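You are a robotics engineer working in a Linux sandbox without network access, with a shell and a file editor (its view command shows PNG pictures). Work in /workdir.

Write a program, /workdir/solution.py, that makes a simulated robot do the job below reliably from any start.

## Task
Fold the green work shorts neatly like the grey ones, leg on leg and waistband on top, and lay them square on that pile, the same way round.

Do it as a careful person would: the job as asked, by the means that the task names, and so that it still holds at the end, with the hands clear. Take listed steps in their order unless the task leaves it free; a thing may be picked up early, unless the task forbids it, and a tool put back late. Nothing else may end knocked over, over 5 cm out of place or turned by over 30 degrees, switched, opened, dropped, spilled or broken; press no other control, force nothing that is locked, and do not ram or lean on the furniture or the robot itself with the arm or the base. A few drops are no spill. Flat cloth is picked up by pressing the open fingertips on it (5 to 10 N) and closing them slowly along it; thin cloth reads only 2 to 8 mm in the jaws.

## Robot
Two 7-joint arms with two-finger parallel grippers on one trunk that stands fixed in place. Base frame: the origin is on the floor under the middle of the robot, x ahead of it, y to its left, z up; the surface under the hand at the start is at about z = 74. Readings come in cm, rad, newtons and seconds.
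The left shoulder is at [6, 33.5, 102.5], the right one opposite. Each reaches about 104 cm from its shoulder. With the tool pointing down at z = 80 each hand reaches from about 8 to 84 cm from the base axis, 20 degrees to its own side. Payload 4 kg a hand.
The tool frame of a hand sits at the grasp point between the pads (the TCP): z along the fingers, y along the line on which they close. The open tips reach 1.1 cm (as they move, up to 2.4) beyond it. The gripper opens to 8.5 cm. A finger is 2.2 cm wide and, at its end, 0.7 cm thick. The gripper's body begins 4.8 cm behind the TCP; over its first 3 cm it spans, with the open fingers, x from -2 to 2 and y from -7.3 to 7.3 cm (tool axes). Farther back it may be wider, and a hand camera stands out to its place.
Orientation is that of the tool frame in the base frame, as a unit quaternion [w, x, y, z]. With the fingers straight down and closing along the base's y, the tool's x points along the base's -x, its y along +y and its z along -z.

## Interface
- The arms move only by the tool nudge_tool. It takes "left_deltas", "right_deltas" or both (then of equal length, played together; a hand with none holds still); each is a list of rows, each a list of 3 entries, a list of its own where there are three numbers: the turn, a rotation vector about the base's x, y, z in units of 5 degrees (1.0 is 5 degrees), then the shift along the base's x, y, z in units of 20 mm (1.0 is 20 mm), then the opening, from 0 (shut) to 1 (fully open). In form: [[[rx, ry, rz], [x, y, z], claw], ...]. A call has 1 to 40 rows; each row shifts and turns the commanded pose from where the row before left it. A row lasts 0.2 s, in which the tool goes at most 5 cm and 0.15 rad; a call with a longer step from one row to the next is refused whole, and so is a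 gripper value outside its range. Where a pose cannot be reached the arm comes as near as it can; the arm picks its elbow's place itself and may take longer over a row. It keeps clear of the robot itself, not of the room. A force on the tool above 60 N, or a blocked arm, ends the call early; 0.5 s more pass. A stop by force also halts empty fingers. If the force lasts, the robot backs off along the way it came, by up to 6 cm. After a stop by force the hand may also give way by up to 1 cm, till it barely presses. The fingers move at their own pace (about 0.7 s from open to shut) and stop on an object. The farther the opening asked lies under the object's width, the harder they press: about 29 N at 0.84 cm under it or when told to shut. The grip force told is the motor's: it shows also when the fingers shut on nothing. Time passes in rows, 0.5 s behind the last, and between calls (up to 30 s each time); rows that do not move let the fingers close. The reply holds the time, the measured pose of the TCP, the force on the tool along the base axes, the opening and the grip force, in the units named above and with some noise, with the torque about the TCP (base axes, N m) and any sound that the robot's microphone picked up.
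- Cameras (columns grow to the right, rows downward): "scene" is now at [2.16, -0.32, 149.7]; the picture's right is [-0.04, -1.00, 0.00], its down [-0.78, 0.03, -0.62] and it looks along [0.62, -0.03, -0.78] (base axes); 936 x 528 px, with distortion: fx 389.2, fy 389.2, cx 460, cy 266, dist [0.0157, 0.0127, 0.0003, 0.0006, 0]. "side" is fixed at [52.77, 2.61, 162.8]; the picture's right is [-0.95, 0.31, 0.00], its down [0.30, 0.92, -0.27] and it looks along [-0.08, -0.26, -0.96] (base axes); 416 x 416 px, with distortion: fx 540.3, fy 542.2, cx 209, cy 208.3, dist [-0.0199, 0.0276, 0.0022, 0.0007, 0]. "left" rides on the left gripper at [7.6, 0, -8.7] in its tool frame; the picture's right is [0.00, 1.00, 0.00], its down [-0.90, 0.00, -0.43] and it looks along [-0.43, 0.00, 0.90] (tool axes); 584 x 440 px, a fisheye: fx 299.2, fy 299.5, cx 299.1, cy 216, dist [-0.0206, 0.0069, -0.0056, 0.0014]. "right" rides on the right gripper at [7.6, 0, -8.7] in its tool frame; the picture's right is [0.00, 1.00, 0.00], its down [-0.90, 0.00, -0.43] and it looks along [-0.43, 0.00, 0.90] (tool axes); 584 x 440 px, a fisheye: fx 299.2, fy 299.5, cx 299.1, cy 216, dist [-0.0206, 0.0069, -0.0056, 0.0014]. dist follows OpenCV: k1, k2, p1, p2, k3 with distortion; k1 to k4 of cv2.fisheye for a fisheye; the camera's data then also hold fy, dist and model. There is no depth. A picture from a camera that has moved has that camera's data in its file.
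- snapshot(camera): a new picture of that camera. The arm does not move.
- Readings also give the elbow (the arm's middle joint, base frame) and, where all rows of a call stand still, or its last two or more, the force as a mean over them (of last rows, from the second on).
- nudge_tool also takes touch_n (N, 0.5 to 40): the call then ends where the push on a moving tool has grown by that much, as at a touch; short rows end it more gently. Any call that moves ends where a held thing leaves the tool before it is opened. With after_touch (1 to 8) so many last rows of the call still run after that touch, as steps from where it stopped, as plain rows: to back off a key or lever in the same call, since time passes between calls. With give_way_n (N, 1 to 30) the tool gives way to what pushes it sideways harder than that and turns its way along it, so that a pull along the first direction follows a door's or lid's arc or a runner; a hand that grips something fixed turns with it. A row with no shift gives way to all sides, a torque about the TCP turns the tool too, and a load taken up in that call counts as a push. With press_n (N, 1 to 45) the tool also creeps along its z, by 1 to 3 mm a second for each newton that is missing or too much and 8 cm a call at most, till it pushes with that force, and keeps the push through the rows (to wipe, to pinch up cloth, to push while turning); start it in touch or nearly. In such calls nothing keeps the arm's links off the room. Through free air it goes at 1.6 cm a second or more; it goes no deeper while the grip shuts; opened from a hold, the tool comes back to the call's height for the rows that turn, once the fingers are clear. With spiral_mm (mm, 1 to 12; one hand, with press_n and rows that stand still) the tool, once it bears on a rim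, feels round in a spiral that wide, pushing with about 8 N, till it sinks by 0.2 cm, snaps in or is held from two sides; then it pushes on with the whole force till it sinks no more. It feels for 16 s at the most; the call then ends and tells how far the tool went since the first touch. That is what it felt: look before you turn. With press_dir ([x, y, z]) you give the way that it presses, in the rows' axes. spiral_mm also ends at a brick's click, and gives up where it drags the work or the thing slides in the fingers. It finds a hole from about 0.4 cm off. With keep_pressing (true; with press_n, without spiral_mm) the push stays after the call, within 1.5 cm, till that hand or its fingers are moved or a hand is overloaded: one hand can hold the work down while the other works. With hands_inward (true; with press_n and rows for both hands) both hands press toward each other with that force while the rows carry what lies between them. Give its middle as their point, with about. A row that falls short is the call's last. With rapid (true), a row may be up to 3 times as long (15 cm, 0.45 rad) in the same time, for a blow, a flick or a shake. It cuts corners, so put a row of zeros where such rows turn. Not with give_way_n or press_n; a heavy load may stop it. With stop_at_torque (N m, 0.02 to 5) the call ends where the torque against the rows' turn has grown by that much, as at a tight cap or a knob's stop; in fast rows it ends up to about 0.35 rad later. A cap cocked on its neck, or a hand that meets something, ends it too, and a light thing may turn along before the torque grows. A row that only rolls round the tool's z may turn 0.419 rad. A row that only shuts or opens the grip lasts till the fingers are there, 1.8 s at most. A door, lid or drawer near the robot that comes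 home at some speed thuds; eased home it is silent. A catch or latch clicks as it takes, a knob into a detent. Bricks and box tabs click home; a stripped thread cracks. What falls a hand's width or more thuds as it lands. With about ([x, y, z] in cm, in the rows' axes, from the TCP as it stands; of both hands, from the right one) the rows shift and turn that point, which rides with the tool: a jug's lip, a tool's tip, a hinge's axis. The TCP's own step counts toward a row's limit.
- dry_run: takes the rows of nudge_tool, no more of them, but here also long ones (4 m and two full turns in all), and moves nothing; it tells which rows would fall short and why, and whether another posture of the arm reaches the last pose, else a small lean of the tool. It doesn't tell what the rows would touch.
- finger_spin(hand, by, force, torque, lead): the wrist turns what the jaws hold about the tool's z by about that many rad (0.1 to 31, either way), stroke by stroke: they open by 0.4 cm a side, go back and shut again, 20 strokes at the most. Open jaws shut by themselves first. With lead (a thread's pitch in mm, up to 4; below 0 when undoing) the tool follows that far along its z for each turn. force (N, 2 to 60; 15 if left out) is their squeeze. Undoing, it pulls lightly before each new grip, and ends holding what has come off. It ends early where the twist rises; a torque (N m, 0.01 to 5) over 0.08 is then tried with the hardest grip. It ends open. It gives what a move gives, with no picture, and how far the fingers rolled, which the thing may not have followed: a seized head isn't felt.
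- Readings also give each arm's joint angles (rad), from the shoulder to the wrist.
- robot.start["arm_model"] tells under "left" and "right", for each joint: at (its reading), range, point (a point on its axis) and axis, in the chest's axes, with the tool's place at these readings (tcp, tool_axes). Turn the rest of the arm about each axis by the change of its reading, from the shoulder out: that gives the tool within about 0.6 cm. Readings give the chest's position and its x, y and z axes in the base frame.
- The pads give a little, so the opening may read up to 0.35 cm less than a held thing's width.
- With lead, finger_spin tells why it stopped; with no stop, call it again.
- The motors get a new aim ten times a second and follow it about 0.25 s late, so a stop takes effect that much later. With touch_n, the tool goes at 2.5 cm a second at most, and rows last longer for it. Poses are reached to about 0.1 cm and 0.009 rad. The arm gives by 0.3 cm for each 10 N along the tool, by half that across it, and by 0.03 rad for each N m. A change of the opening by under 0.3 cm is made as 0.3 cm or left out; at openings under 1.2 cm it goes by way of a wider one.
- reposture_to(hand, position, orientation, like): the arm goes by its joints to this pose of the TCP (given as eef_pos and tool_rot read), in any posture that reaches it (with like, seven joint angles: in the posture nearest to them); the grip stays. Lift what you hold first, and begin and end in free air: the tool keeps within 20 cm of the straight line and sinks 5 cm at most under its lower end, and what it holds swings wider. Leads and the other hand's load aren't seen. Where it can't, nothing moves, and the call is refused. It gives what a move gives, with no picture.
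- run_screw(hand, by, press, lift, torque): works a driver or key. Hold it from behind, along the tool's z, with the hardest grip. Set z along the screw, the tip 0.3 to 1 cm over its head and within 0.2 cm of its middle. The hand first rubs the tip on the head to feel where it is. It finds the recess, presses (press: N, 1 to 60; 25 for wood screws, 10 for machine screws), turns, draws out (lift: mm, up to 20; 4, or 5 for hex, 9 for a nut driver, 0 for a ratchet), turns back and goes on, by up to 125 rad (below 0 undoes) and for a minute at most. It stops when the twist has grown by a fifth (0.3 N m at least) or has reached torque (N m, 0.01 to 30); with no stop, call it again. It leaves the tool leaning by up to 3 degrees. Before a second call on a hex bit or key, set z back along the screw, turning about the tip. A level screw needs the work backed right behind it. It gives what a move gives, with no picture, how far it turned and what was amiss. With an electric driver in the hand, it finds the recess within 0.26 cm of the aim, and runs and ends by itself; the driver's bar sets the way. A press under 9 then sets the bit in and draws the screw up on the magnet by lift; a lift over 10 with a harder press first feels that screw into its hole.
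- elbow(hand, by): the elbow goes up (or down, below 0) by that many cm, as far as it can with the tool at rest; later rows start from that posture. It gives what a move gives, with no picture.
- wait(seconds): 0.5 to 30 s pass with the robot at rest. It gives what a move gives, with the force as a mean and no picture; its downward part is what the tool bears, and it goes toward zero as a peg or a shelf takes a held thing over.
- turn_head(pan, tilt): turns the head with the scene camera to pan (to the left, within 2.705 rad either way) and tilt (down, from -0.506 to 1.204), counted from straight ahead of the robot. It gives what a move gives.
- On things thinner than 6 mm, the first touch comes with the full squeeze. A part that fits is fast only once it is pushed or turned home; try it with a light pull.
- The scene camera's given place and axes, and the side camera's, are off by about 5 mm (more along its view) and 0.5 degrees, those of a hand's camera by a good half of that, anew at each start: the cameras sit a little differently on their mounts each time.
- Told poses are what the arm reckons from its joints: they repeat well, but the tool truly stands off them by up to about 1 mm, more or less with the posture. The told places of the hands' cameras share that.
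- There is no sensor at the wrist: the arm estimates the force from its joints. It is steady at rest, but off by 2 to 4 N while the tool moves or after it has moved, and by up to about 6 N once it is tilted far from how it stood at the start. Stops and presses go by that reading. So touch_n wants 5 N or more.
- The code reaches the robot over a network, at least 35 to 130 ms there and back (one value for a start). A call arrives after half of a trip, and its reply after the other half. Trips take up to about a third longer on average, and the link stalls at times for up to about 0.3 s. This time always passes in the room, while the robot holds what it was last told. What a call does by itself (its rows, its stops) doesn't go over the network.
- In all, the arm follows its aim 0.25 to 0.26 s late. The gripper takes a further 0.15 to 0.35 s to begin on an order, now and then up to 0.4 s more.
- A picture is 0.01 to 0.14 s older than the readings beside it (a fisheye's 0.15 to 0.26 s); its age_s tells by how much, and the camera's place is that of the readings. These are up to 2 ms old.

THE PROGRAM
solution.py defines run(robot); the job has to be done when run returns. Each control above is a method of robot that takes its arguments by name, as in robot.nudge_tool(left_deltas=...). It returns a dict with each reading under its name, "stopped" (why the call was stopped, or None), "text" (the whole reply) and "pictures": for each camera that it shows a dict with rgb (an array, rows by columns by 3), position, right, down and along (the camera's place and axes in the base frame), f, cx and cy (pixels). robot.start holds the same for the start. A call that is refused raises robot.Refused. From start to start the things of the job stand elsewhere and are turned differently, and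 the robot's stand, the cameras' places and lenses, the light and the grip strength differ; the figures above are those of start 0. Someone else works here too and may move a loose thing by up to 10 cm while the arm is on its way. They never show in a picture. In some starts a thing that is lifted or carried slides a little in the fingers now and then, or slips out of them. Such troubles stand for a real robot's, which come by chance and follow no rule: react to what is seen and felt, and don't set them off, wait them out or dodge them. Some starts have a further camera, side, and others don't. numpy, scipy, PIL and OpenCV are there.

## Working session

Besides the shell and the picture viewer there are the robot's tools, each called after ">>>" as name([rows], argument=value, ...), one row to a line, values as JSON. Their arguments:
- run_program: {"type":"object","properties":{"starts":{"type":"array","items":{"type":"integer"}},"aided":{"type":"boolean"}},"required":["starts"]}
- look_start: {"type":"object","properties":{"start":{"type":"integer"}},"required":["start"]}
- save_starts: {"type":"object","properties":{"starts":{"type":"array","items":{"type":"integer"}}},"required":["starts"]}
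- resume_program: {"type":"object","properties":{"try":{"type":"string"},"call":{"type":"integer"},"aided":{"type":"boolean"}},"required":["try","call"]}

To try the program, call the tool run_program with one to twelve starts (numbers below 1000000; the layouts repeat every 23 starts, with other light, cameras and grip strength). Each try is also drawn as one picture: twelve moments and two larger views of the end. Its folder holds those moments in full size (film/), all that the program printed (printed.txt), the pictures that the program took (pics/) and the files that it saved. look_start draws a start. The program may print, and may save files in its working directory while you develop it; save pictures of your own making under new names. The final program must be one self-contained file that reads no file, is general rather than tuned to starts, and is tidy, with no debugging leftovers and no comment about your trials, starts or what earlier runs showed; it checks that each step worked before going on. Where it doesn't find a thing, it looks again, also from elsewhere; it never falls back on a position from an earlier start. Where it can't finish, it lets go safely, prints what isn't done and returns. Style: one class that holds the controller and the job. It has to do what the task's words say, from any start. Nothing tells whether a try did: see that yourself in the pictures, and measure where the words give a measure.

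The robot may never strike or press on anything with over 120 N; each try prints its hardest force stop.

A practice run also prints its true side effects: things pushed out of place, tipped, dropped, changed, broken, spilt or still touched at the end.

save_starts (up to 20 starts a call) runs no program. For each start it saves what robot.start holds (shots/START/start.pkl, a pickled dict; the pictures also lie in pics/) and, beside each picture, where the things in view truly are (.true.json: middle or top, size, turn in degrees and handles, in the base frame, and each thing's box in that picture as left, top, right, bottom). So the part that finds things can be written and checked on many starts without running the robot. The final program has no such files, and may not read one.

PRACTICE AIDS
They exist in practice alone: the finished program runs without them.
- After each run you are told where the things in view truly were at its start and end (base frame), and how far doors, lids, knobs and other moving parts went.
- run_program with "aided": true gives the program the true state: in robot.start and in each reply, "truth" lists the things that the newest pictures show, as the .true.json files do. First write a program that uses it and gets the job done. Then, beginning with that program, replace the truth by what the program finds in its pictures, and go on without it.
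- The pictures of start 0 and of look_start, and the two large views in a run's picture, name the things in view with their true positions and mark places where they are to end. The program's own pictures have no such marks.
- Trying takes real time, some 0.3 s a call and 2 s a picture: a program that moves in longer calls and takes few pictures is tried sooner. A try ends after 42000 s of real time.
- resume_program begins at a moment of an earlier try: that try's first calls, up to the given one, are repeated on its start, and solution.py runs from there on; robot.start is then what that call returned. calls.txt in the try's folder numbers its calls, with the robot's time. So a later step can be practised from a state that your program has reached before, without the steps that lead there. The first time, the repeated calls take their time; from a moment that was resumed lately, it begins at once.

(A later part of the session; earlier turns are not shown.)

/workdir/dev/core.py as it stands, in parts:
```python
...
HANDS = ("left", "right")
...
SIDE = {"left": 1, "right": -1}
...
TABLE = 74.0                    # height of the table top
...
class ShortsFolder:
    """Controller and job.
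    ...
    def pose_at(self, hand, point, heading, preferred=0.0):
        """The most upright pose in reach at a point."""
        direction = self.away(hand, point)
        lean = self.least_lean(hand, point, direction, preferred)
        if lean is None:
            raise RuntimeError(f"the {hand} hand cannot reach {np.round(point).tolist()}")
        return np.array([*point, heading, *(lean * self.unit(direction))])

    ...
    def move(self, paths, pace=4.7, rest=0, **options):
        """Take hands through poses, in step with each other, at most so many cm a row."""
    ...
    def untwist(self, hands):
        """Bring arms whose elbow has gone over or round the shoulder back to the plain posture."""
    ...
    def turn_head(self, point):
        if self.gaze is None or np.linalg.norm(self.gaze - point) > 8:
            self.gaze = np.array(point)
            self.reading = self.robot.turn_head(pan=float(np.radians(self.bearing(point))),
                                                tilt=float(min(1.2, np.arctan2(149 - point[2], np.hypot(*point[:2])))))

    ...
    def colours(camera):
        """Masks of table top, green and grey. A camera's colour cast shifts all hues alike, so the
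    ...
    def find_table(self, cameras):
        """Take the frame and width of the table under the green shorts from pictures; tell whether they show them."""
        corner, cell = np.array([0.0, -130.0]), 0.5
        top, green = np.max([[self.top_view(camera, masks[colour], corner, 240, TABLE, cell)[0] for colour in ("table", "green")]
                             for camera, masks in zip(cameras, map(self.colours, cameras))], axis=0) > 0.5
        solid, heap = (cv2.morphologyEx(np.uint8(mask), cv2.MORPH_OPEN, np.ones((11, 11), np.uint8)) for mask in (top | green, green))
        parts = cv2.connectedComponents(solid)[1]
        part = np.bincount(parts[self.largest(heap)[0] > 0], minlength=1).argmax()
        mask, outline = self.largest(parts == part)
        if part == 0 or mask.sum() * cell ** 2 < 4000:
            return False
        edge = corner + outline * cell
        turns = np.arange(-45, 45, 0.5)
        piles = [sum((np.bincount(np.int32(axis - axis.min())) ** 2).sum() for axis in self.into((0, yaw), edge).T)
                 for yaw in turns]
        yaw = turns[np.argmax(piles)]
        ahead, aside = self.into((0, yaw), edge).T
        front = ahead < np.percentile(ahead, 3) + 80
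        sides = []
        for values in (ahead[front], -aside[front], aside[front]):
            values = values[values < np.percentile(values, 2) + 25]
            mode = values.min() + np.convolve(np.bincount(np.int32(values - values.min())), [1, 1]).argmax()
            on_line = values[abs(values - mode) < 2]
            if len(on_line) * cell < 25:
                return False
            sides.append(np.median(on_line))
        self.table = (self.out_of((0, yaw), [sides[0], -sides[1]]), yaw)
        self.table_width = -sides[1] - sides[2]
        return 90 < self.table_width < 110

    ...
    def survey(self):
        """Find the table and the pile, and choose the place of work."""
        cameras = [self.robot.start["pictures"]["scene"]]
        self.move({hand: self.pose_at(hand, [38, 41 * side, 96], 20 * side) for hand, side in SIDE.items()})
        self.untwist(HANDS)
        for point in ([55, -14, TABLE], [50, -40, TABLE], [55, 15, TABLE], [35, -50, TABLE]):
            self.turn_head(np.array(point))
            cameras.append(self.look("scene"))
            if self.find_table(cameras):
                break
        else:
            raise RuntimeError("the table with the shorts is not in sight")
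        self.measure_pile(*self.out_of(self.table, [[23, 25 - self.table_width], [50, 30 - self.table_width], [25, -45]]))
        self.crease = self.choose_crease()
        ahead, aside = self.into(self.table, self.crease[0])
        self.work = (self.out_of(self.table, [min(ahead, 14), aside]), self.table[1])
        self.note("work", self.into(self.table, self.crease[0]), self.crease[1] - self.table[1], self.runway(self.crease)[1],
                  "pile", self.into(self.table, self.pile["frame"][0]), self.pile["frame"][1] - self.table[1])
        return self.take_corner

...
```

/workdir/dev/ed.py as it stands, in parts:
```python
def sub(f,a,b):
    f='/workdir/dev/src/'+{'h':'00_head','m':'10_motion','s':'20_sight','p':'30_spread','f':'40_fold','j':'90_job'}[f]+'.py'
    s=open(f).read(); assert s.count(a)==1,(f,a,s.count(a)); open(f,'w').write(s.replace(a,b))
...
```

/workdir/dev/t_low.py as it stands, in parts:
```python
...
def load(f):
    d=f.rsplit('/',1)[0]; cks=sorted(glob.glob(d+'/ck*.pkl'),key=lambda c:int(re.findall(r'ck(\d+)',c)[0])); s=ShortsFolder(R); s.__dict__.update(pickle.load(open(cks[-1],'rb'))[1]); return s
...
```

```bash
cd /workdir && cat dev/src/40_fold.py dev/src/90_job.py; cat dev/wrap.py dev/mk2.sh dev/ed.py dev/lg.sh
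```

```text
    # ----------------------------------------------------------------- folding

    def lay_leg(self):
        """Held by one side seam, the shorts hang open: swing the lower leg out and trail it on the
        table until it lies flat. Raising the hem first makes the waistband hang straight."""
        crease, (runway, far) = self.crease, self.runway(self.crease)
        self.carry([self.bar(self.work, 22, 0, 137, SEAM, 15)], back=80, rest=4)
        self.carry([self.bar(runway, far - 1, 0, 138, SEAM, 2), self.bar(runway, far - 2, 0, 129, SEAM),
                    self.bar(runway, 0.7 * far, 0, 121, SEAM),
                    self.bar((self.out_of(runway, [18, 2]), crease[1] - 18), 0, 0, 106, SEAM, 4),
                    self.bar(crease, -9, 0, TABLE + 20, SEAM, 10)], back=80)
        self.leg = self.leg_between(*self.out_of(crease, LANDING))

    def turn_over(self):
        """Change to the corners of the other leg, which lie flat and can be taken by their very tips."""
        self.lay_leg()
        return self.take_seam

    def take_seam(self):
        """Put the held seam down, well in from the table's edge, and take the other one."""
        ahead = max(-4, 8 - self.into(self.table, self.out_of(self.crease, [0, 20]))[0])
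        self.carry([self.bar((self.out_of(self.crease, [ahead, 20]), self.crease[1] + 13), 0, -20.5, TABLE + 4, 41)], back=80)
        self.release(HANDS)
        self.pinch_tips({hand: (self.out_of(self.leg, CORNER[hand]), self.crease[1] - 135 * side) for hand, side in SIDE.items()},
                        opening=4.6, inside=1.2, reverse=30)
        self.lift(4)
        self.note("span", self.span())
        return self.lay_again if abs(self.span() - SEAM - 1) < 3 else self.stretch

    def lay_again(self):
        self.carry([self.bar((self.crease[0], self.crease[1] + 8), 14, 0, 100, SEAM, 8), self.bar(self.work, 20, 0, 122, SEAM, 12)], back=80)
        self.lay_leg()
        return self.fold_legs

    def leg_between(self, waist, hem):
        """The frame of a leg whose outer corners are at these points."""
        yaw = self.bearing(hem - waist) - self.bearing(LEG[6] - LEG[1])
        return self.out_of(((waist + hem) / 2, yaw), -(LEG[1] + LEG[6]) / 2), yaw

    def fold_legs(self):
        """Lay the held leg on the other, the waist corner first, so that the curved seam rolls out flat."""
        def go(left, right):
            self.move({hand: [self.holding(hand, self.spot(self.leg, down, out, TABLE + height), self.leg[1] - 90 + 45 * SIDE[hand])
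                              for down, out, height in path] for hand, path in zip(HANDS, (left, right))}, pace=3)

        corners = {hand: self.out_of(self.leg, CORNER[hand]) for hand in HANDS}
        go([(1.5, 0, 14), (1, 5, 13), (1, 9, 12)], [(45, 0, 25), (44.5, 8, 22), (44, 17, 18)])
        shapes = {hand: self.close_view(hand, corners[hand], 30) for hand in HANDS}
        waist, hem = (self.tip_of(shapes[hand], near=corners[hand], within=12)[0] for hand in HANDS)
        self.leg = self.leg_between(waist, hem)
        hem_line = self.depth_in(shapes["right"], self.out_of(self.leg, np.linspace(LEG[6], LEG[7], 7)[1:5]))
        self.note("close", self.into(self.crease, waist), self.into(self.crease, hem), np.linalg.norm(waist - hem), hem_line)
        if np.linalg.norm(waist - hem) < SEAM + 1 or hem_line.min() < -2.2:
            print("The lower leg doesn't lie flat.")
            return self.take_seam
        go([(1, 15.3, 6.5)] + [(1, 16.8, 1.6)] * 3, [(43.3, 25, 13), (39.5, 25.5, 11), (41, 27, 6), (44, 28, 1.6)])
        self.release(HANDS)
        return self.check_legs

    def check_legs(self):
        """See whether the legs lie on each other; if not, lift the upper one again."""
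        self.park()
        self.measure_pile(self.out_of(self.pile["frame"], [12, -13]))
        shape = self.inspect("right", "green", self.out_of(self.leg, [24, 14]), TABLE + 0.7, self.leg[1] + 90)
        self.leg, depths = self.fit_leg(shape, self.leg)
        self.note("half", shape["area"], *[np.array([depth.min(), depth.max()]) for depth in depths])
        misfit = abs(np.hstack(depths)).max()
        if misfit < 2.3:
            return self.take_middle
        print("The legs don't lie evenly on each other.")
        if misfit > 8:
            return self.take_corner
        self.pinch_tips({"left": (self.out_of(self.leg, LEG[1]), self.leg[1] - 45), "right": (self.out_of(self.leg, LEG[6]), self.leg[1] - 135)},
                        opening=4.0, inside=3.0, reverse=30)
        return self.stretch

    def take_middle(self):
        """Pinch both legs at each end of the line of the second fold; lifted there, they hang folded."""
        outward, options = self.leg[1] + 90, {hand: [] for hand in HANDS}
        points = dict(zip(HANDS, self.out_of(self.leg, [[self.pile["length"] - 1, out] for out in (INSET, 25)])))
        for hand, turn, lean in itertools.product(HANDS, range(0, 71, 10), (0, 14, 20, 26, 32)):
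            with contextlib.suppress(RuntimeError):
                pose = self.touch_pose(hand, points[hand], outward - turn * SIDE[hand], WIDE, 6.0, give=0, preferred=lean, reverse=99)
                options[hand].append((turn ** 2 / 30, pose))
        if not all(options.values()):
            raise RuntimeError("the hands cannot get at the fold")
        poses = self.roomiest(options)
        self.note("middle", *[np.array([self.wrap(p[3] - outward), np.linalg.norm(p[4:]), self.skeleton(h, p)[1]]) for h, p in poses.items()])
        self.opening.update(left=WIDE, right=WIDE)
        for hand in reversed(HANDS):
            self.travel({hand: poses[hand]})
        self.shut_on_cloth({hand: self.raised(pose, -5) for hand, pose in poses.items()}, 8.0)
        self.held = {hand: outward + 90 * (SIDE[hand] - 1) - pose[3] for hand, pose in poses.items()}
        self.check_hold()
        return self.lay_on_pile

    def descent(self, span):
        """Places for both hands that trail the hanging fold onto the pile, waistband first. Where an
        arm is too short for the pile's far end they come in at a slant, and the right hand lags
        behind, higher up, by as much as keeps the cloth square to the pile."""
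        pile, aside = self.pile["frame"], -INSET - 0.3 - 0.02 * self.wrap(self.held["left"])
        ends = {hand: self.out_of(pile, [WIDE / 2 * abs(self.unit(self.held[hand])[0]) - 0.4, aside - offset])
                for hand, offset in zip(HANDS, (0, span))}
        nearer = (ends["left"] - way * self.unit(self.away("left", ends["left"])) for way in np.arange(0, 4, 0.25))
        ends["left"] = next((end for end in nearer if self.in_reach("left", [*end, PILE + 3])), ends["left"])
        for slant in range(0, 50, 2):
            along, far = self.unit(pile[1] + slant), self.unit(slant) @ [self.pile["length"] - 1.8, INSET]
            lags = {"left": 0, "right": span * self.unit(slant)[1]}
            slope = [0, 6, 16, 25, 60], PILE + np.array([2.3 + 0.06 * slant, 9.8, 16.5, 24.3, 59.3])
            stations = [{hand: np.array([*ends[hand] + max(0, way + lag) * along, np.interp(way + lag, *slope)]) for hand, lag in lags.items()}
                        for way in (far, 16, 6, 0, min(0, 6 - lags["right"]), -lags["right"])]
            if all(self.in_reach(hand, point, 82) for points in stations for hand, point in points.items()):
                self.note("swing", slant, self.into(pile, ends["left"]))
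                return stations
        raise RuntimeError("the pile is out of the hands' reach")

    def lay_on_pile(self):
        """Lift the fold, so that the shorts hang doubled, carry them over and lay them on the pile."""
        def on_the_way(share, height):
            place = start["left"][:2] + share * (over["left"] - start["left"])[:2]
            rise = share * (over["right"] - over["left"])[2]
            first, last = (self.bearing(ends["right"] - ends["left"]) for ends in (start, over))
            ridge = np.sqrt(span ** 2 - rise ** 2) * self.unit(first + share * self.wrap(last - first))
            return {"left": np.array([*place, height]), "right": np.array([*place + ridge, height + rise])}

        start, span = {hand: self.pose_now(hand)[:3] for hand in HANDS}, self.span() - 1
        stations = self.descent(span)
        over = stations[0]
        self.lift(5)
        self.carry([on_the_way(*stage) for stage in ((0, 95), (0.2, 102), (0.5, 105), (0.75, 105), (1, 105))], pace=3.5, rest=3)
        cells = self.silhouette()
        self.note("parcel", cells[:, 0].max(), len(cells) / 4)
        if cells[:, 0].max() - (over["right"] - over["left"])[2] / 2 > self.pile["length"] + 5:
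            raise RuntimeError("the fold has fallen open")
        self.carry(stations, pace=3)
        self.release(HANDS, 3.5)
        self.move({hand: self.hover_over(self.pose_now(hand)) for hand in HANDS})
        return self.check_pile

    def check_pile(self):
        """Measure how the shorts lie on the pile; begin again if they aren't square on it."""
        pile = self.pile["frame"]
        self.park()
        self.opening["right"] = JAW
        shape = self.inspect("right", "green", self.out_of(pile, [13, -14]), PILE + 1.2, pile[1])
        parcel = self.measure_parcel(shape, pile[1])
        outline, own = self.into(pile, shape["edge"]), self.into(parcel["frame"], shape["edge"])
        edges = np.array([outline.min(0) - [0, -self.pile["width"] - 0.5], outline.max(0) - [self.pile["length"] + 1, 0.3]])
        sticking_out = max(-own[:, 0].min(), own[:, 1].max(), own[:, 0].max() - parcel["length"])
        self.note("final", self.into(pile, parcel["frame"][0]), parcel["frame"][1] - pile[1], parcel["length"], parcel["width"], parcel["skew"],
                  "edges", edges, "out", sticking_out, shape["area"])
        if abs(edges).max() > 2.3 or abs(edges[1] - edges[0]).max() > 2.4 or sticking_out > 1.5 or abs(parcel["skew"]) > 7:
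            raise RuntimeError("the shorts don't lie square on the pile")
        return None

    # --------------------------------------------------------------------- job

    def note(self, *values):
        pass

    def do(self, step):
        return step()

    def recover(self):
        """Go on from whatever the hands still hold."""
        if self.crease is None:
            return self.survey
        empty = [hand for hand in HANDS if hand not in self.held]
        if empty:
            self.release(empty)
        for hand in empty:
            if self.pose_now(hand)[2] < TRANSIT:
                with contextlib.suppress(RuntimeError):
                    self.move({hand: self.hover_over(self.pose_now(hand))})
        return self.take_lowest if self.held else self.take_corner

    def run(self):
        step, setbacks = self.survey, 0
        while step and setbacks < 12 and sum(self.tries.values()) < 100:
            self.tries[step.__name__] += 1
            try:
                step = self.do(step)
            except RuntimeError as trouble:
                print(f"Setback: {trouble}.")
                step, setbacks = self.recover, setbacks + 1
        if step:
            print("Not done: the green shorts don't lie neatly folded on the pile.")
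        for last in ([self.put_down] if self.held else []) + [lambda: self.release(HANDS), self.park]:
            try:
                last()
            except RuntimeError as trouble:
                print(f"While letting go: {trouble}.")


def run(robot):
    ShortsFolder(robot).run()

# ======== dev wrapper
import pickle,time,json,os,glob,traceback
_LOG=open('log.txt','a')
def P(*a): print(*a,file=_LOG,flush=True)
class Spy:
    def __init__(s,r,n=0): s.r=r; s.n=n; s.start=r.start; s.Refused=r.Refused; s.t0=time.time(); s.truth={}; s.k=0; s.tag=''; s.clock=0; s.owner=None
    def __getattr__(s,name):
        def f(**k):
            r=getattr(s.r,name)(**k); s.n+=1
            for t in r.get('truth') or []:
                if t['name']=='green shorts': s.truth=t
            if name=='snapshot':
                s.k+=1; cam=k['camera']; pickle.dump(dict(r['pictures'][cam],truth=s.truth,reading={a:b for a,b in s.owner.reading.items() if a not in('pictures','truth')}),open(f'p{s.k:02d}_{cam}_{s.tag}.pkl','wb'))
                P(f'  {s.n} snap p{s.k:02d} {cam}',s.truth.get('own_corners',''),s.truth.get('top_z',''))
            else:
                s.clock=r['clock']; w=[l[:200] for l in r['text'].split('\n') if 'leant' in l or 'reach' in l or 'heard' in l or 'sound' in l or 'left the' in l or 'short' in l and 'shorts' not in l]
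                o=s.owner; wall=''
                if o.table is not None:
                    d=o.into(o.table,r['right_elbow'])[1]+o.table_width
                    if d<12: wall=f'ELBOW {d:.0f}'
                for h in HANDS:
                    j=r[h+'_joint angles']; e=r[h+'_elbow']
                    if e[0]<10 and abs(e[1])<16: wall+=f' NECK{h[0]}{np.round(e).tolist()}'
                    if j[1]<0.1 or max(abs(j[0]),abs(j[2]),abs(j[4]),abs(j[6]))>2.95 or abs(j[5])>1.98: wall+=f' J{h[0]}{np.round(j,1).tolist()}'.replace(', ',',')
                P(f"  {s.n} t={r['clock']:.0f}/{time.time()-s.t0:.0f}",'P' if 'press_n' in k else '',*[f"{h[0]} {np.round(r[h+'_eef_pos'],1).tolist()} F{np.round(r[h+'_wrist_force']).astype(int).tolist()} g{r[h+'_finger_gap']}" for h in HANDS if h+'_deltas' in k],(r['stopped'] or '')[:150],*w,wall)
            return r
        return f
class Dev(ShortsFolder):
    def note(s,*v): P('   #',*[np.round(x,1).tolist() if isinstance(x,(float,np.ndarray,np.floating)) else x for x in v])
    def do(s,step):
        name=step.__name__; sp=s.robot; sp.tag=name; P(f'== {name} at call {sp.n} t={sp.clock:.0f}')
        pickle.dump((name,{k:v for k,v in s.__dict__.items() if k!='robot' and not callable(v)}|{'reading':{k:v for k,v in s.reading.items() if k!='pictures'}}),open(f'ck{sp.n}.pkl','wb'))
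        if name in CFG.get('stop',[]) and sp.n>CFG.get('call',-1) or sp.clock>CFG.get('until',1e9): raise SystemExit
        try: return step()
        except RuntimeError as e:
            P('!! FAIL',e); s.fails=getattr(s,'fails',0)+1
            if s.fails>CFG.get('fails',0):
                sp.snapshot(camera='scene'); raise SystemExit
            raise
def run(robot):
    sp=Spy(robot,CFG.get('call',0)); d=Dev(sp); sp.owner=d
    try:
        if 'try' in CFG:
            name,st=pickle.load(open(f"/workdir/runs/{CFG['try']}/ck{CFG['call']}.pkl",'rb')); d.__dict__.update(st); d.fails=0
            d.survey=getattr(d,CFG.get('step',name))
        d.run()
    except SystemExit: pass
    except Exception: P(traceback.format_exc()); raise
    P('END')
#!/bin/bash
# mk2.sh 'python dict or list of dicts (cycled per run)' [extra.py]
cd /workdir; cat dev/src/*.py > dev/core.py; cat dev/core.py dev/wrap.py > solution.py; echo 0 > dev/cnt
cat >> solution.py <<F
CFG=${1:-dict()}
if isinstance(CFG,list):
    _k=int(open('/workdir/dev/cnt').read()); open('/workdir/dev/cnt','w').write(str(_k+1)); CFG=CFG[_k%len(CFG)]
F
[ -n "$2" ] && cat $2 >> solution.py; python -m py_compile solution.py
def sub(f,a,b):
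    f='/workdir/dev/src/'+{'h':'00_head','m':'10_motion','s':'20_sight','p':'30_spread','f':'40_fold','j':'90_job'}[f]+'.py'
    s=open(f).read(); assert s.count(a)==1,(f,a,s.count(a)); open(f,'w').write(s.replace(a,b))
def method(f,name,text):
    """replace a whole method"""
    import re
    f='/workdir/dev/src/'+{'h':'00_head','m':'10_motion','s':'20_sight','p':'30_spread','f':'40_fold','j':'90_job'}[f]+'.py'
    s=open(f).read(); a=s.index(f'    def {name}('); m=re.search(r'\n(    def |    @|    # ---|\ndef )',s[a:]); b=a+m.start()+1 if m else len(s)
    open(f,'w').write(s[:a]+(text.strip('\n')+'\n\n' if text else '')+s[b:])
#!/bin/bash
# brief logs of a run: lg.sh 034 [starts]
r=$1; shift; ds=""; if [ $# -eq 0 ]; then ds=$(ls -d runs/${r}_*); else for s in $@; do ds="$ds runs/${r}_start$s"; done; fi
for d in $ds; do echo "#### $d"; python - $d/log.txt <<'P'
import sys,re
L=open(sys.argv[1]).read().split('\n'); out=''
for i,l in enumerate(L):
    if l.startswith('=='): out+='\n'+l.replace(' at call','')[3:]+':'
    elif l.startswith('   #'): out+=' |'+l[4:].replace(', ',',')
    elif l.startswith('!!') or 'Error' in l or 'File' in l or l=='END': out+='\n   '+l
    elif ' P ' in l and ' P ' not in L[min(i+1,len(L)-1)]: out+=' g='+'/'.join(re.findall(r'g([\d.]+)',l))
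    if re.match(r'  \d+ t=',l):
        t=re.sub(r'^  \d+ t=\S+ ','',re.sub(r'.*g[\d.]+ ','',l)).strip()
        if t and 'changed by as much' not in t: out+=' <'+l.split()[0]+' '+t[:130]+'>'
print(out[1:])
P
done
```

```bash
cd /workdir && ls runs/065_start20 | head -30; cat dev/t_tab.py; cat dev/t_low.py | head -40; cat dev/t_cls.py; cat dev/fin.py
```

```text
calls.txt
ck0.pkl
ck18.pkl
ck27.pkl
ck9.pkl
film
film.png
log.txt
p01_scene_survey.pkl
p02_scene_survey.pkl
p03_scene_survey.pkl
p04_scene_survey.pkl
p05_scene_survey.pkl
p06_scene_survey.pkl
p07_scene_survey.pkl
p08_scene_survey.pkl
p09_scene_survey.pkl
p10_scene_survey.pkl
p11_scene_survey.pkl
p12_scene_survey.pkl
p13_scene_survey.pkl
p14_scene_survey.pkl
p15_scene_survey.pkl
p16_scene_survey.pkl
p17_scene_survey.pkl
pics
printed.txt
solution.py
import pickle,glob,sys,re,os,json; sys.path.insert(0,'/workdir/dev')
from core import *
s=ShortsFolder.__new__(ShortsFolder); T=pickle.load(open('dev/tables.pkl','rb')); E=[]; bad=[]
def t(tag,n,cams):
    s.table=None; ok=s.find_table(cams); fr,w=T[n%23]
    if not ok: bad.append(tag); return
    e=[*s.into(fr,s.table[0]),s.table[1]-fr[1],s.table_width-w]; E.append(e)
    if np.abs(e).max()>2.5: print(tag,np.round(e,1))
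for f in sorted(glob.glob('shots/*/start.pkl')): n=int(f.split('/')[1]); t(n,n,[pickle.load(open(f,'rb'))['pictures']['scene']])
for f in sorted(glob.glob('runs/*/p01_scene*.pkl')):
    if 'survey' in f or f[5:8] in('031','032'): n=int(re.search(r'start(\d+)',f)[1]); t(f[5:17],n,[pickle.load(open(f,'rb'))])
print(len(E),np.std(E,axis=0).round(2),'notfound',bad)
import sys,pickle,glob,re; sys.path.insert(0,'/workdir/dev')
from core import *
class R: start=pickle.load(open("/workdir/shots/0/start.pkl","rb"))
def load(f):
    d=f.rsplit('/',1)[0]; cks=sorted(glob.glob(d+'/ck*.pkl'),key=lambda c:int(re.findall(r'ck(\d+)',c)[0])); s=ShortsFolder(R); s.__dict__.update(pickle.load(open(cks[-1],'rb'))[1]); return s
def cam(s,f):
    p=pickle.load(open(f,'rb')); name=f.split('/')[-1].split('_')[1]; s.reading=p['reading']
    class Rb:
        def snapshot(_,camera): return {'pictures':{camera:p}}
    s.robot=Rb(); return s.look(name)
if __name__=='__main__':
  for f in sorted(g for a in sys.argv[1:] for g in glob.glob(f'runs/{a}/p*_left_fold_legs.pkl')):
    k=int(re.findall(r'/p(\d+)_',f)[0]); g=f.replace(f'p{k:02d}_left',f'p{k+1:02d}_right')
    try:
        s=load(f); corners={h:s.out_of(s.crease,CORNER[h]) for h in HANDS}
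        sh={h:s.shape_of(cam(s,x),'green',corners[h],30,TABLE+.6) for h,x in zip(HANDS,(f,g))}
        w,hm=(s.tip_of(sh[h],near=corners[h],within=9)[0] for h in HANDS); leg=s.leg_between(w,hm)
        D=lambda h,P:np.round(s.depth_in(sh[h],s.out_of(leg,P)),1).tolist()
        print(f[5:22],f'{np.linalg.norm(w-hm):.1f}','waist',D('left',[[0,o] for o in(16,12,8,4)]),'hem',D('right',[[45.5,o] for o in (26,22,18,14,10)]),'seam',D('left',LEG[2:4]),D('right',LEG[4:6]))
    except Exception as e: print(f,repr(e))
import sys; sys.path.insert(0,'/workdir/dev')
from t_low import *
rows=[]
for f in sorted(g for a in sys.argv[1:] for g in glob.glob(f'runs/{a}/p*_scene_stretch.pkl')):
    try:
        s=load(f); p=pickle.load(open(f,'rb')); cam(s,f); s.held={'left':0,'right':0}; s.turn_head=lambda p:None
        c=s.silhouette()
    except Exception as e: continue
    lab=''
    if p['truth']:
        C=np.array(p['truth']['own_corners']); k=[]; dd=[]
        for h in HANDS:
            d=np.linalg.norm(C-s.pose_now(h)[:3],axis=1); k.append(d.argmin()); dd.append(d.min())
        lab={(3,0):'seam',(2,1):'seam',(0,3):'seamR',(1,2):'seamR',(3,1):'diag',(2,0):'diag',(1,3):'diagR',(0,2):'diagR',(0,1):'HH',(1,0):'HH'}.get(tuple(k),'other')
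        if max(dd)>9: lab='x'+lab
        lab=f'{lab:7s} {dd[0]:4.0f} {dd[1]:4.0f}'
    deep=c[c[:,0]>32]; D=lambda a:c[abs(c[:,1]-a)<2,0].max(initial=0)
    rows.append(f"{'n' if s.span()<44 else 'w'} {lab} span {s.span():.0f} sag {c[abs(c[:,1])<4,0].min(initial=50):5.1f} L {D(13):4.0f} M {D(0):4.0f} R {D(-13):4.0f} max {c[:,0].max():4.0f} at {c[c[:,0].argmax(),1]:4.0f} cen {deep[:,1].mean() if len(deep) else 0:5.1f} a {len(c)/4:5.0f} {f[5:21]}")
print('\n'.join(sorted(rows)))
"""fin.py runglobs : final parcels in the pile's frame"""
import sys; sys.path.insert(0,'/workdir/dev')
from t_low import *
ims=[]
for f in sorted(g for a in sys.argv[1:] for g in glob.glob(f'runs/{a}/p*_right_check_pile.pkl')):
    s=load(f); d=f.rsplit('/',1)[0]
    n=int(re.search(r'(\d+) snap p'+re.findall(r'/p(\d+)_',f)[0],open(d+'/log.txt').read())[1])
    k=max(c for c in (int(re.findall(r'ck(\d+)',c)[0]) for c in glob.glob(d+'/ck*.pkl')) if c<n); s.__dict__.update(pickle.load(open(f'{d}/ck{k}.pkl','rb'))[1])
    c=cam(s,f); res=.125; A,S=np.meshgrid(np.arange(33,-7,-res),np.arange(5,-35,-res),indexing='ij'); P=s.out_of(s.pile['frame'],np.dstack([A,S]))
    im=s.sample(c,c['rgb'],np.dstack([P,np.full_like(A,PILE+1)]))[:,:,::-1]; im=np.clip(im*(120/np.median(im[100:220,100:220,1])),0,255).astype(np.uint8).copy()
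    px=lambda a,b:(int((5-b)/res),int((33-a)/res)); cv2.rectangle(im,px(0,0),px(s.pile['length'],-s.pile['width']),(255,255,0),1)
    for k,q in enumerate((c['truth'] or {}).get('own_corners',[])): cv2.circle(im,px(*s.into(s.pile['frame'],q)),3,(0,0,255) if k<2 else (255,0,0),1)
    cv2.putText(im,f[5:20].replace('start',''),(3,12),0,.45,(0,0,255),1); ims.append(im); print(f[5:20],{k:v for k,v in (c['truth'] or {}).items() if k in('size','top_z','turn','turn_deg')},'pile %.1f %.1f'%(s.pile['length'],s.pile['width']))
cols=min(5,len(ims)) if len(ims)<6 or len(ims)>8 else 4
while len(ims)%cols: ims.append(ims[0]*0)
cv2.imwrite('out/a.png',np.vstack([np.hstack(ims[i:i+cols]) for i in range(0,len(ims),cols)]))
```

```bash
cd /workdir && bash dev/lg.sh 065 | sed -E 's/<[0-9]+ J[^>N]*>//g; s/\| tip [^|g]*//g' | cut -c1-330
```

```text
#### runs/065_start1
survey 0 t=0: | work [16.0,-35.3] 14.0 54.0 pile [11.2,-60.7] 0.2
take_corner 5 t=9: g=0.36
take_lowest 16 t=27: g=0.56
stretch 28 t=54: | drape 43.1 13.5 51.5 12.6 1305.0
take_apex 33 t=63: g=0.41
stretch 45 t=87: | drape 42.9 0.5 55.0 7.5 1536.2
turn_over 50 t=99:
take_seam 52 t=109: g=1.0/0.27 | span 45.9
lay_again 62 t=123:
fold_legs 65 t=135: | close [19.2,20.9] [30.5,-21.5] 43.8 [-0.8,-0.2,-0.2,-0.0]
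take_seam 68 t=139: g=0.41/0.48 | span 43.1
lay_again 78 t=157:
fold_legs 81 t=169: | close [16.3,22.4] [31.9,-20.8] 45.9 [-0.7,-0.5,-0.9,-1.2]
check_legs 86 t=178: | half 1121.1 [0.2,1.9] [0.1,0.9] [-0.5,0.4] [-1.1,-0.5] [-1.0,0.1] [0.0,0.9] [-0.2,1.1] [-0.8,0.3] [-1.0,0.5]
take_middle 91 t=189: | middle [-30.0,20.0,44.8] [0.0,14.0,38.3] g=0.71/1.04
lay_on_pile 96 t=202: | swing 0 [3.1,-3.2] | parcel 23.0 540.0
check_pile 103 t=218: | final [-1.2,-0.4] 1.4 27.9 28.0 4.1 edges [[-1.4,1.6],[-0.3,0.2]] out 0.8 700.9
   END
#### runs/065_start10
survey 0 t=0:  | work [11.0,-32.9] 4.0 52.0 pile [12.2,-59.8] 0.6
take_corner 6 t=16: g=0.32
take_lowest 17 t=34: g=0.28
stretch 29 t=56: | drape 43.0 13.0 53.0 10.6 1458.2
take_apex 34 t=64: g=0.32
stretch 44 t=87: | drape 43.0 2.5 47.0 -0.3 1312.8
take_lowest 49 t=96: g=0.28
stretch 63 t=121: | drape 43.0 12.5 45.0 1.3 1257.5
take_waist 68 t=130: g=0.84
stretch 80 t=149: | drape 43.0 9.0 49.5 5.6 1135.0
take_waist 85 t=158: g=0.72
stretch 95 t=175: | drape 42.9 8.0 47.0 5.8 981.2
take_waist 100 t=183:
take_lowest 100 t=183: g=0.24
stretch 114 t=206: | drape 43.0 17.0 50.5 -2.2 1534.5
take_waist 119 t=214: g=0.6
stretch 131 t=238: | drape 42.8 5.0 49.5 9.1 1208.0
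take_apex 136 t=248: g=0.52
stretch 146 t=268: | drape 42.8 0.5 51.5 5.9 863.2
turn_over 151 t=276:
take_seam 153 t=287:
   !! FAIL the cloth is not where it was
recover 157 t=293:
take_corner 158 t=294: g=0.36
take_lowest 169 t=315:
   END
#### runs/065_start11
survey 0 t=0: | work [21.0,-34.1] 6.0 57.0 pile [10.2,-60.2] 0.4
take_corner 5 t=9: g=0.72
take_lowest 15 t=28: g=0.28
stretch 27 t=51: | drape 42.9 10.0 51.5 11.6 1396.2
take_apex 32 t=59: g=0.44
stretch 42 t=78: | drape 42.8 -0.5 56.5 5.5 1506.0
turn_over 47 t=87:
take_seam 49 t=98: g=0.44/0.36 | span 44.6
lay_again 62 t=118:
fold_legs 65 t=131: | close [14.4,23.0] [26.4,-21.8] 46.3 [0.3,-0.6,-2.3,-5.2]
take_seam 68 t=135: g=0.32/0.88 | span 44.6
lay_again 78 t=149:
fold_legs 81 t=162: | close [13.9,26.4] [30.1,-17.7] 47.0 [-0.2,-0.2,-0.3,-0.1]
check_legs 86 t=170: | half 1146.2 [-0.2,1.3] [0.0,0.4] [0.3,0.5] [-0.7,0.5] [-1.0,0.3] [-0.2,0.4] [-0.0,0.8] [-0.4,0.2] [-0.4,1.0]
take_middle 91 t=180: | middle [-10.0,20.0,42.6] [10.0,14.0,42.9] g=0.8/0.88
lay_on_pile 96 t=192: | swing 0 [3.5,-2.8] | parcel 22.5 612.8
check_pile 103 t=208: | final [-1.9,-0.1] 0.9 27.2 29.1 1.7 edges [[-2.1,0.7],[-1.6,0.3]] out 0.7 717.0
   END
#### runs/065_start13
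survey 0 t=0: | work [19.0,-33.9] 6.0 57.0 pile [11.1,-59.9] 0.8
take_corner 5 t=9: g=0.28
take_lowest 16 t=25: g=0.24
stretch 28 t=46: | drape 43.0 12.0 49.0 7.3 1403.2
take_apex 33 t=55: g=0.44
stretch 43 t=79: | drape 43.1 1.0 53.0 6.0 1486.8
turn_over 48 t=89:
take_seam 50 t=100: g=0.56/0.32 | span 45.5
lay_again 62 t=119:
fold_legs 65 t=132: | close [16.1,23.5] [28.7,-21.5] 46.7 [0.2,-0.2,-0.5,-0.3]
check_legs 70 t=140: | half 1100.0 [-0.6,1.2] [0.6,1.1] [-0.3,0.2] [-0.9,-0.1] [-1.1,0.5] [-0.4,0.4] [-0.4,1.0] [-1.2,-0.7] [-0.7,0.5]
take_middle 75 t=150: | middle [0.0,32.0,40.3] [0.0,14.0,52.6] g=0.76/1.0
lay_on_pile 80 t=163: | swing 0 [3.6,-2.6] | parcel 22.5 613.2
check_pile 87 t=180: | final [-0.0,-1.2] -0.5 26.3 27.4 0.8 edges [[-0.3,1.0],[-0.4,-0.7]] out 0.8 678.6
   END
#### runs/065_start14
survey 0 t=0: | work [21.0,-33.8] 8.0 53.0 pile [10.4,-59.6] 1.0
take_corner 5 t=9: g=0.28
take_lowest 16 t=27: g=0.44
stretch 28 t=50: | drape 43.0 8.0 49.0 8.3 1363.8
take_apex 33 t=58: g=0.72
stretch 43 t=79: | drape 43.0 -1.0 55.5 6.8 1507.0
turn_over 48 t=88: 
take_seam 50 t=99: g=0.48/0.32 | span 44.7
lay_again 63 t=117:  
fold_legs 66 t=129: | close [14.0,24.7] [28.4,-20.2] 47.1 [-0.1,-0.2,-0.8,-1.8]
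check_legs 71 t=138: | half 1164.4 [-0.1,1.1] [0.9,1.2] [0.2,0.8] [-0.4,0.2] [-0.6,0.6] [0.4,0.7] [-0.2,1.0] [-0.4,0.7] [-0.1,1.0]
take_middle 76 t=148: | middle [-10.0,14.0,53.5] [10.0,14.0,32.9] g=0.64/0.88
lay_on_pile 81 t=160: | swing 0 [3.5,-2.8] | parcel 21.0 573.5
check_pile 88 t=177: | final [0.2,0.6] -1.8 26.8 28.9 3.6 edges [[-0.4,1.3],[-0.4,0.9]] out 0.7 702.2
   END
#### runs/065_start15
survey 0 t=0: | work [13.0,-33.8] 6.0 56.0 pile [10.3,-59.5] 0.2
take_corner 5 t=9: g=0.3
take_lowest 16 t=28: g=0.3
stretch 28 t=53: | drape 43.0 13.5 48.5 12.5 1269.8
take_apex 33 t=61:
   !! FAIL the right hand cannot get at [89.0, 21.0, 75.0]
recover 37 t=70:
take_lowest 39 t=72: g=0.34
stretch 52 t=100: | drape 42.9 13.5 48.0 13.2 1288.2
take_apex 57 t=108:
   !! FAIL the right hand cannot get at [89.0, 20.0, 75.0]
recover 61 t=117:
take_lowest 63 t=119: g=0.34
stretch 76 t=143: | drape 43.0 12.0 48.5 11.9 1308.0
take_apex 81 t=151:
take_lowest 81 t=151: g=0.53
stretch 95 t=181: | drape 43.0 12.0 45.5 12.4 1183.2
take_apex 100 t=189:
   !! FAIL the right hand cannot get at [91.0, 22.0, 75.0]
recover 104 t=197:
take_lowest 106 t=200: g=0.3
stretch 119 t=229: | drape 43.0 13.5 46.5 13.5 1252.5
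take_apex 124 t=237:
   !! FAIL the right hand cannot get at [92.0, 23.0, 75.0]
   END
#### runs/065_start17
survey 0 t=0: | work [13.0,-33.8] 6.0 53.0 pile [10.7,-59.7] 1.2
take_corner 5 t=9: g=0.4
take_lowest 15 t=26: g=0.4
stretch 27 t=52: | drape 43.1 12.0 47.5 11.8 1271.0
take_apex 32 t=60: g=0.52
stretch 42 t=84: | drape 42.9 -2.0 57.0 6.8 1616.2
turn_over 47 t=95:
take_seam 49 t=105: g=0.96/0.28 | span 45.3
lay_again 59 t=122:
fold_legs 62 t=136: | close [17.3,23.9] [30.7,-20.4] 46.3 [-0.2,-0.1,-0.3,-0.5]
check_legs 67 t=143: | half 1098.6 [-0.2,1.0] [-0.4,-0.3] [-0.2,0.4] [-0.9,-0.1] [-0.9,0.4] [-0.2,0.1] [-0.2,0.9] [-1.5,-0.6] [-0.6,0.3]
take_middle 72 t=152: | middle [-10.0,14.0,34.1] [0.0,0.0,73.2] g=0.76/0.76
lay_on_pile 77 t=168: | swing 0 [3.5,-2.8] | parcel 22.5 612.8
check_pile 84 t=185: | final [-0.2,0.1] -0.4 25.5 27.1 3.4 edges [[-0.7,2.4],[-1.7,0.1]] out 0.4 671.5
   !! FAIL the shorts don't lie square on the pile
recover 87 t=192:
take_corner 88 t=194: g=0.36
take_lowest 99 t=212: g=0.48
stretch 111 t=236: | drape 43.0 6.5 56.5 7.9 1268.5
take_apex 116 t=245: g=0.56
stretch 126 t=265: | drape 42.5 -2.0 45.0 2.6 1346.8
take_lowest 131 t=275: g=0.6
stretch 145 t=302:
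   END
#### runs/065_start20
survey 0 t=0:
   !! FAIL the table with the shorts is not in sight
recover 9 t=13:
survey 9 t=13:
   !! FAIL the table with the shorts is not in sight
recover 18 t=21:
survey 18 t=21:
   !! FAIL the table with the shorts is not in sight
recover 27 t=29:
survey 27 t=29:
   !! FAIL the table with the shorts is not in sight
   END
#### runs/065_start21
survey 0 t=0: | work [15.0,-35.9] 20.0 47.0 pile [11.0,-59.8] 0.2
take_corner 5 t=10: g=0.28
take_lowest 16 t=28: g=0.4
stretch 28 t=55: | drape 43.0 9.0 48.0 7.3 1332.2
take_apex 33 t=64: g=0.6
stretch 43 t=84: | drape 42.9 -0.5 55.0 6.3 1575.0
turn_over 48 t=93: <50 NECKl[7.0, 10.0, 138.0]>
take_seam 50 t=102: g=0.44/0.4 | span 44.6
lay_again 62 t=119: <65 NECKl[7.0, 10.0, 138.0]>
fold_legs 65 t=131: | close [15.7,21.6] [25.7,-23.2] 45.9 [-0.6,-1.0,-1.7,-3.9]
take_seam 68 t=134: g=0.6/0.4 | span 44.1
lay_again 78 t=149: <81 NECKl[7.0, 10.0, 138.0]>
fold_legs 81 t=160: | close [16.1,23.2] [28.5,-21.7] 46.5 [0.6,0.5,0.5,0.3]
check_legs 86 t=168: | half 1178.6 [1.0,2.3] [-0.6,-0.2] [-0.0,0.4] [-0.1,0.3] [-0.4,0.5] [0.1,0.7] [0.4,0.8] [-0.6,1.5] [-0.5,0.5]
take_middle 91 t=178: | middle [-30.0,14.0,59.5] [20.0,14.0,33.2] g=0.8/0.84
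lay_on_pile 96 t=190: | swing 2 [3.1,-3.2] | parcel 21.5 470.5
check_pile 103 t=210: | final [-1.3,1.1] -1.1 28.5 29.6 -4.0 edges [[-2.3,1.4],[-0.2,0.8]] out 1.0 721.4
   !! FAIL the shorts don't lie square on the pile
recover 106 t=218:
take_corner 107 t=220: g=0.64
take_lowest 118 t=236: g=0.32
stretch 130 t=264: | drape 42.9 7.5 40.0 -4.0 984.2
take_lowest 135 t=272: g=0.36
stretch 149 t=297: | drape 43.0 17.5 43.5 -14.8 902.0
hand_over 154 t=307:
   END
#### runs/065_start28
survey 0 t=0: | work [6.0,-33.8] 0.0 51.0 pile [11.0,-61.6] 0.2
take_corner 5 t=11: g=0.36
take_lowest 16 t=29: g=0.39
stretch 28 t=53: | drape 42.9 12.5 46.5 11.8 1244.0
take_apex 33 t=61:
   !! FAIL the right hand cannot get at [81.0, 38.0, 75.0]
recover 37 t=70:
take_lowest 39 t=72: g=0.08
   !! FAIL the right hand has no cloth
recover 52 t=94:
take_lowest 54 t=97: g=0.44
stretch 67 t=120: | drape 43.0 12.5 45.5 11.8 1244.5
take_apex 72 t=129:
   !! FAIL the right hand cannot get at [84.0, 39.0, 75.0]
recover 76 t=138:
take_lowest 78 t=140: g=0.39
stretch 91 t=162: | drape 42.9 14.0 46.0 13.3 1213.2
take_apex 96 t=172:
take_lowest 96 t=172: g=0.6
stretch 110 t=199: | drape 42.9 14.5 46.5 12.9 1125.0
take_apex 115 t=207:
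   !! FAIL the right hand cannot get at [82.0, 41.0, 75.0]
   END
#### runs/065_start31
survey 0 t=0: | work [14.0,-35.7] 20.0 43.0 pile [12.0,-61.3] 0.8
take_corner 5 t=10: g=0.35
take_lowest 16 t=32: g=0.45
stretch 28 t=58: | drape 42.9 2.5 32.5 -0.6 1139.2
take_lowest 33 t=67: g=0.19
stretch 47 t=94: | drape 43.0 12.5 48.5 -10.6 1160.0
hand_over 52 t=103: g=0.64
take_lowest 68 t=137:
   !! FAIL the shorts don't hang from the left hand
recover 71 t=145:
take_corner 72 t=147: g=0.4
take_lowest 83 t=165: g=0.35
stretch 95 t=190: | drape 42.9 3.0 40.5 -0.6 1160.8
take_lowest 100 t=200: g=0.29
stretch 114 t=227: | drape 43.0 11.5 48.0 -11.0 1241.0
hand_over 119 t=236: g=0.4
take_lowest 135 t=269:
put_down 135 t=269:
   !! FAIL the shorts don't hang from the left hand
recover 138 t=276:
take_corner 139 t=278: g=0.61
take_lowest 150 t=299: g=0.29
stretch 162 t=326:
   END
#### runs/065_start45
survey 0 t=0: | work [15.0,-36.1] 20.0 49.0 pile [10.8,-60.2] 0.9
take_corner 5 t=10: g=0.48
take_lowest 16 t=27: g=0.65
stretch 28 t=51: | drape 43.0 12.5 44.5 -0.7 1010.2
take_waist 33 t=60: g=0.61
stretch 43 t=82: | drape 42.9 -1.5 62.5 8.2 1836.2
turn_over 48 t=91: <50 NECKl[7.0, 7.0, 136.0]>
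take_seam 50 t=100: g=0.27/0.24 | span 44.6
lay_again 62 t=115: <65 NECKl[7.0, 7.0, 135.0]>
fold_legs 65 t=128: | close [16.9,23.8] [28.4,-22.4] 47.5 [0.1,0.4,0.2,0.4]
check_legs 70 t=138: | half 1095.1 [-0.5,1.3] [0.1,0.7] [-0.4,-0.2] [-0.8,-0.5] [-0.6,0.4] [-0.4,-0.1] [-0.4,1.0] [-1.1,-0.3] [-0.4,0.3]
take_middle 75 t=146: | middle [-40.0,15.0,67.2] [10.0,14.0,34.4] g=0.61/0.75
lay_on_pile 80 t=160: | swing 12 [2.7,-3.4] | parcel 25.0 525.8
check_pile 87 t=179: | final [-1.9,-0.0] 2.4 27.5 27.9 -3.1 edges [[-1.6,2.1],[-0.7,0.8]] out 0.4 694.2
   END
```

```bash
cd /workdir && cat > dev/z.py <<'E'
import sys; sys.path.insert(0,'/workdir/dev')
from t_low import *
s=ShortsFolder(R); ims=[]
for k in (1,2,3,4):
    p=pickle.load(open(f'runs/065_start20/p0{k}_scene_survey.pkl','rb'))
    m=s.colours(p); im=p['rgb'][:,:,::-1].copy(); o=im.copy()
    o[m['table']]=(0,200,255); o[m['green']]=(0,255,0); o[m['grey']]=(255,0,0)
    ims.append(np.hstack([im,o])); print(s.find_table([p]), s.table, s.table_width)
cv2.imwrite('out/a.png',cv2.resize(np.vstack(ims),None,fx=.7,fy=.7))
E
python dev/z.py; cat dev/t_col.py
```

```text
False (array([32.62407955, 12.19490254]), np.float64(-6.0)) 82.97837409445272
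False (array([32.16325658, 11.89326401]), np.float64(-5.5)) 78.65851157433323
False (array([32.16325658, 11.89326401]), np.float64(-5.5)) 78.65851157433323
False (array([32.49390056, 12.25660772]), np.float64(-6.0)) 59.5869113973434
import pickle,glob,sys,re; sys.path.insert(0,'/workdir/dev')
from core import *
R={}
for f in sorted(sum([glob.glob(g) for g in sys.argv[1:]],[])):
    m=re.search(r'start(\d+)/p\d+_([a-z]+)',f)
    if m: R.setdefault((m[1],m[2]),[]).append((f,ShortsFolder.colours(pickle.load(open(f,'rb')))['ref']))
n=0
for k,v in R.items():
    a=np.array([x[1] for x in v]); md=np.median(a,0); n+=len(v)
    for f,r in v:
        if abs(r-md).max()>.035: print(f,(r-md).round(2))
print(n)
```

View /workdir/out/a.png

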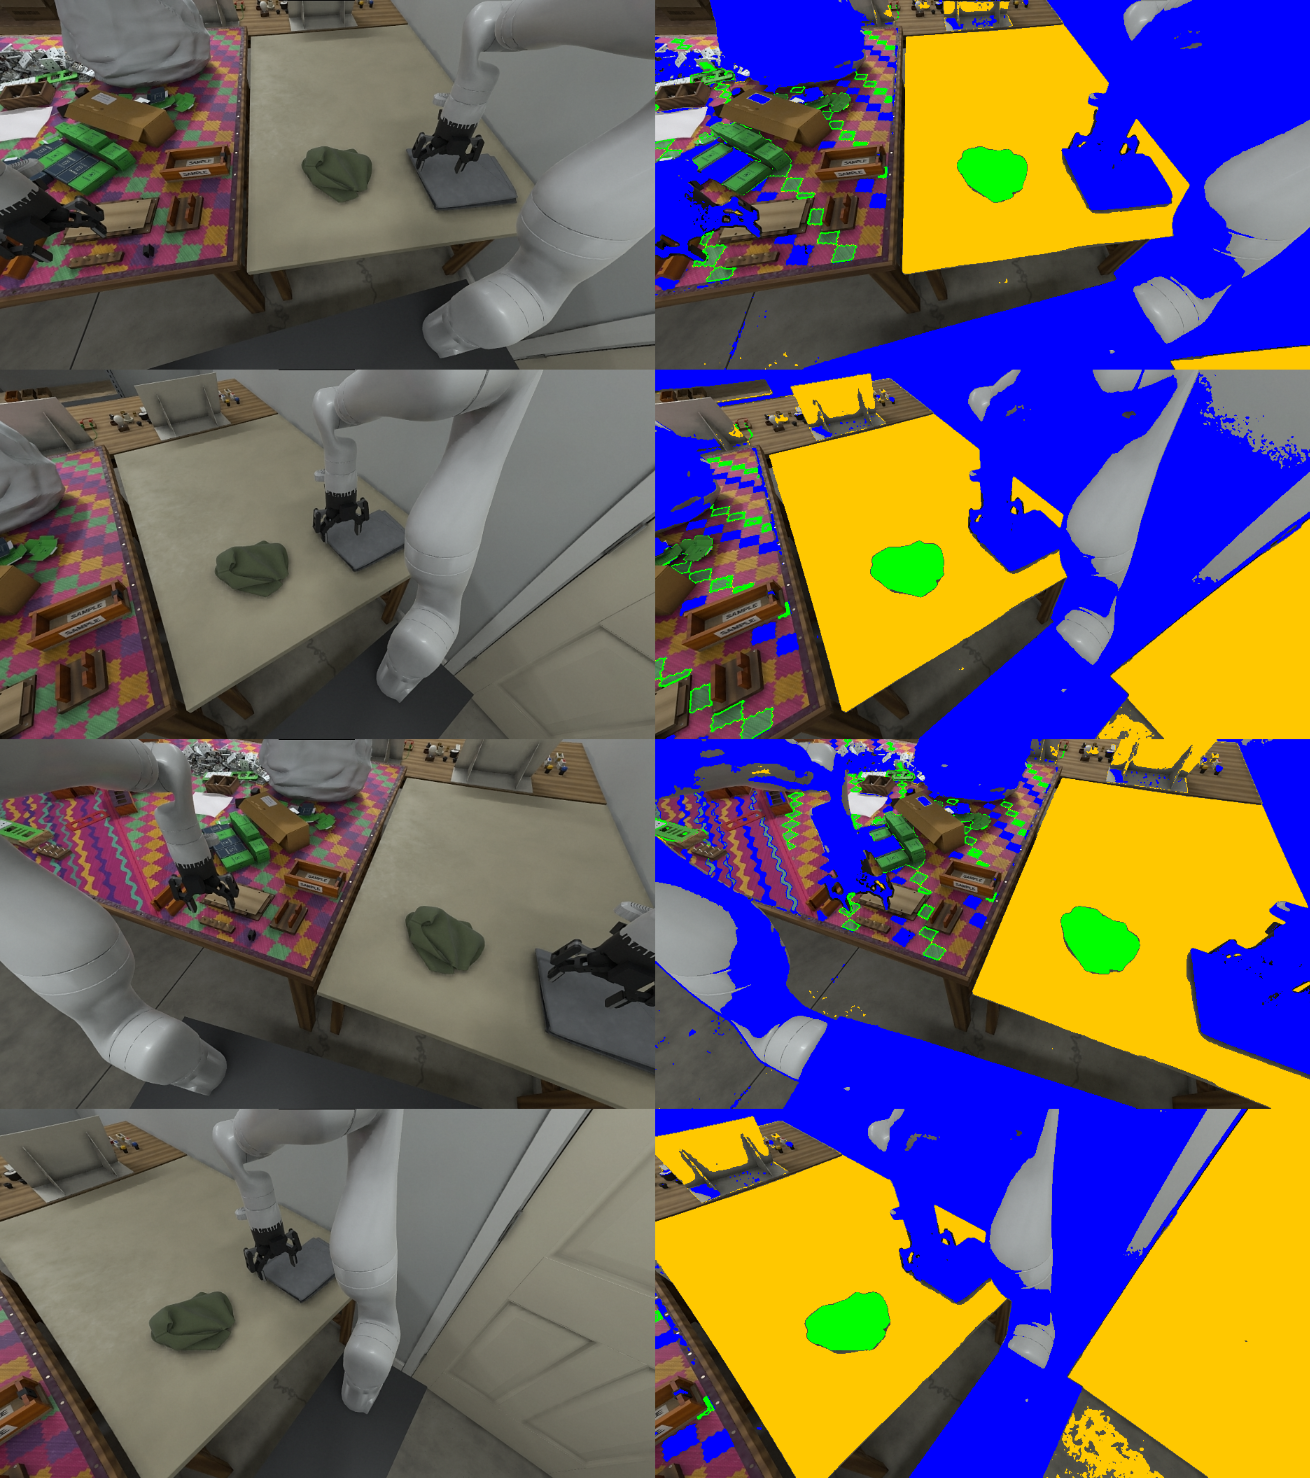

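```bash
cd /workdir/dev && cp -r src src_v4 && cat > z.py <<'E'
from ed import *
sub('s','''        front = ahead < np.percentile(ahead, 3) + 80
        sides = []
        for values in (ahead[front], -aside[front], aside[front]):
            values = values[values < np.percentile(values, 2) + 25]
''','''        front = ahead < np.percentile(ahead, 3) + 80
        sides = []
        for values, within in ((ahead[front], 25), (-aside[front], 25), (aside, 8)):
            values = values[values < np.percentile(values, 2) + within]
''')
sub('p','''        self.move({hand: self.pose_at(hand, [38, 41 * side, 96], 20 * side) for hand, side in SIDE.items()})
        self.untwist(HANDS)
        for point in ([55, -14, TABLE], [50, -40, TABLE], [55, 15, TABLE], [35, -50, TABLE]):
            self.turn_head(np.array(point))
''','''        for apart, point in ((41, [55, -14]), (18, [50, -40]), (41, [55, 15]), (18, [35, -50])):
            self.move({hand: self.pose_at(hand, [38, apart * side, 96], (apart - 21) * side) for hand, side in SIDE.items()})
            self.untwist(HANDS)
            self.turn_head(np.array([*point, TABLE]))
''')
E
python z.py; cd ..; cat dev/src/*.py > dev/core.py; python dev/t_tab.py
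```

```text
16 [ 0.  -0.5  0.  -3. ]
21 [-0.4 -0.5  0.5 -5.9]
032_start28/ [ 2.6  2.7 -1.   1.8]
065_start28/ [ 2.6  2.4 -1.   1.4]
149 [0.59 0.62 0.42 0.94] notfound [227, 229, '060_start8/p', '064_start19/', '064_start8/p', '065_start31/']
```

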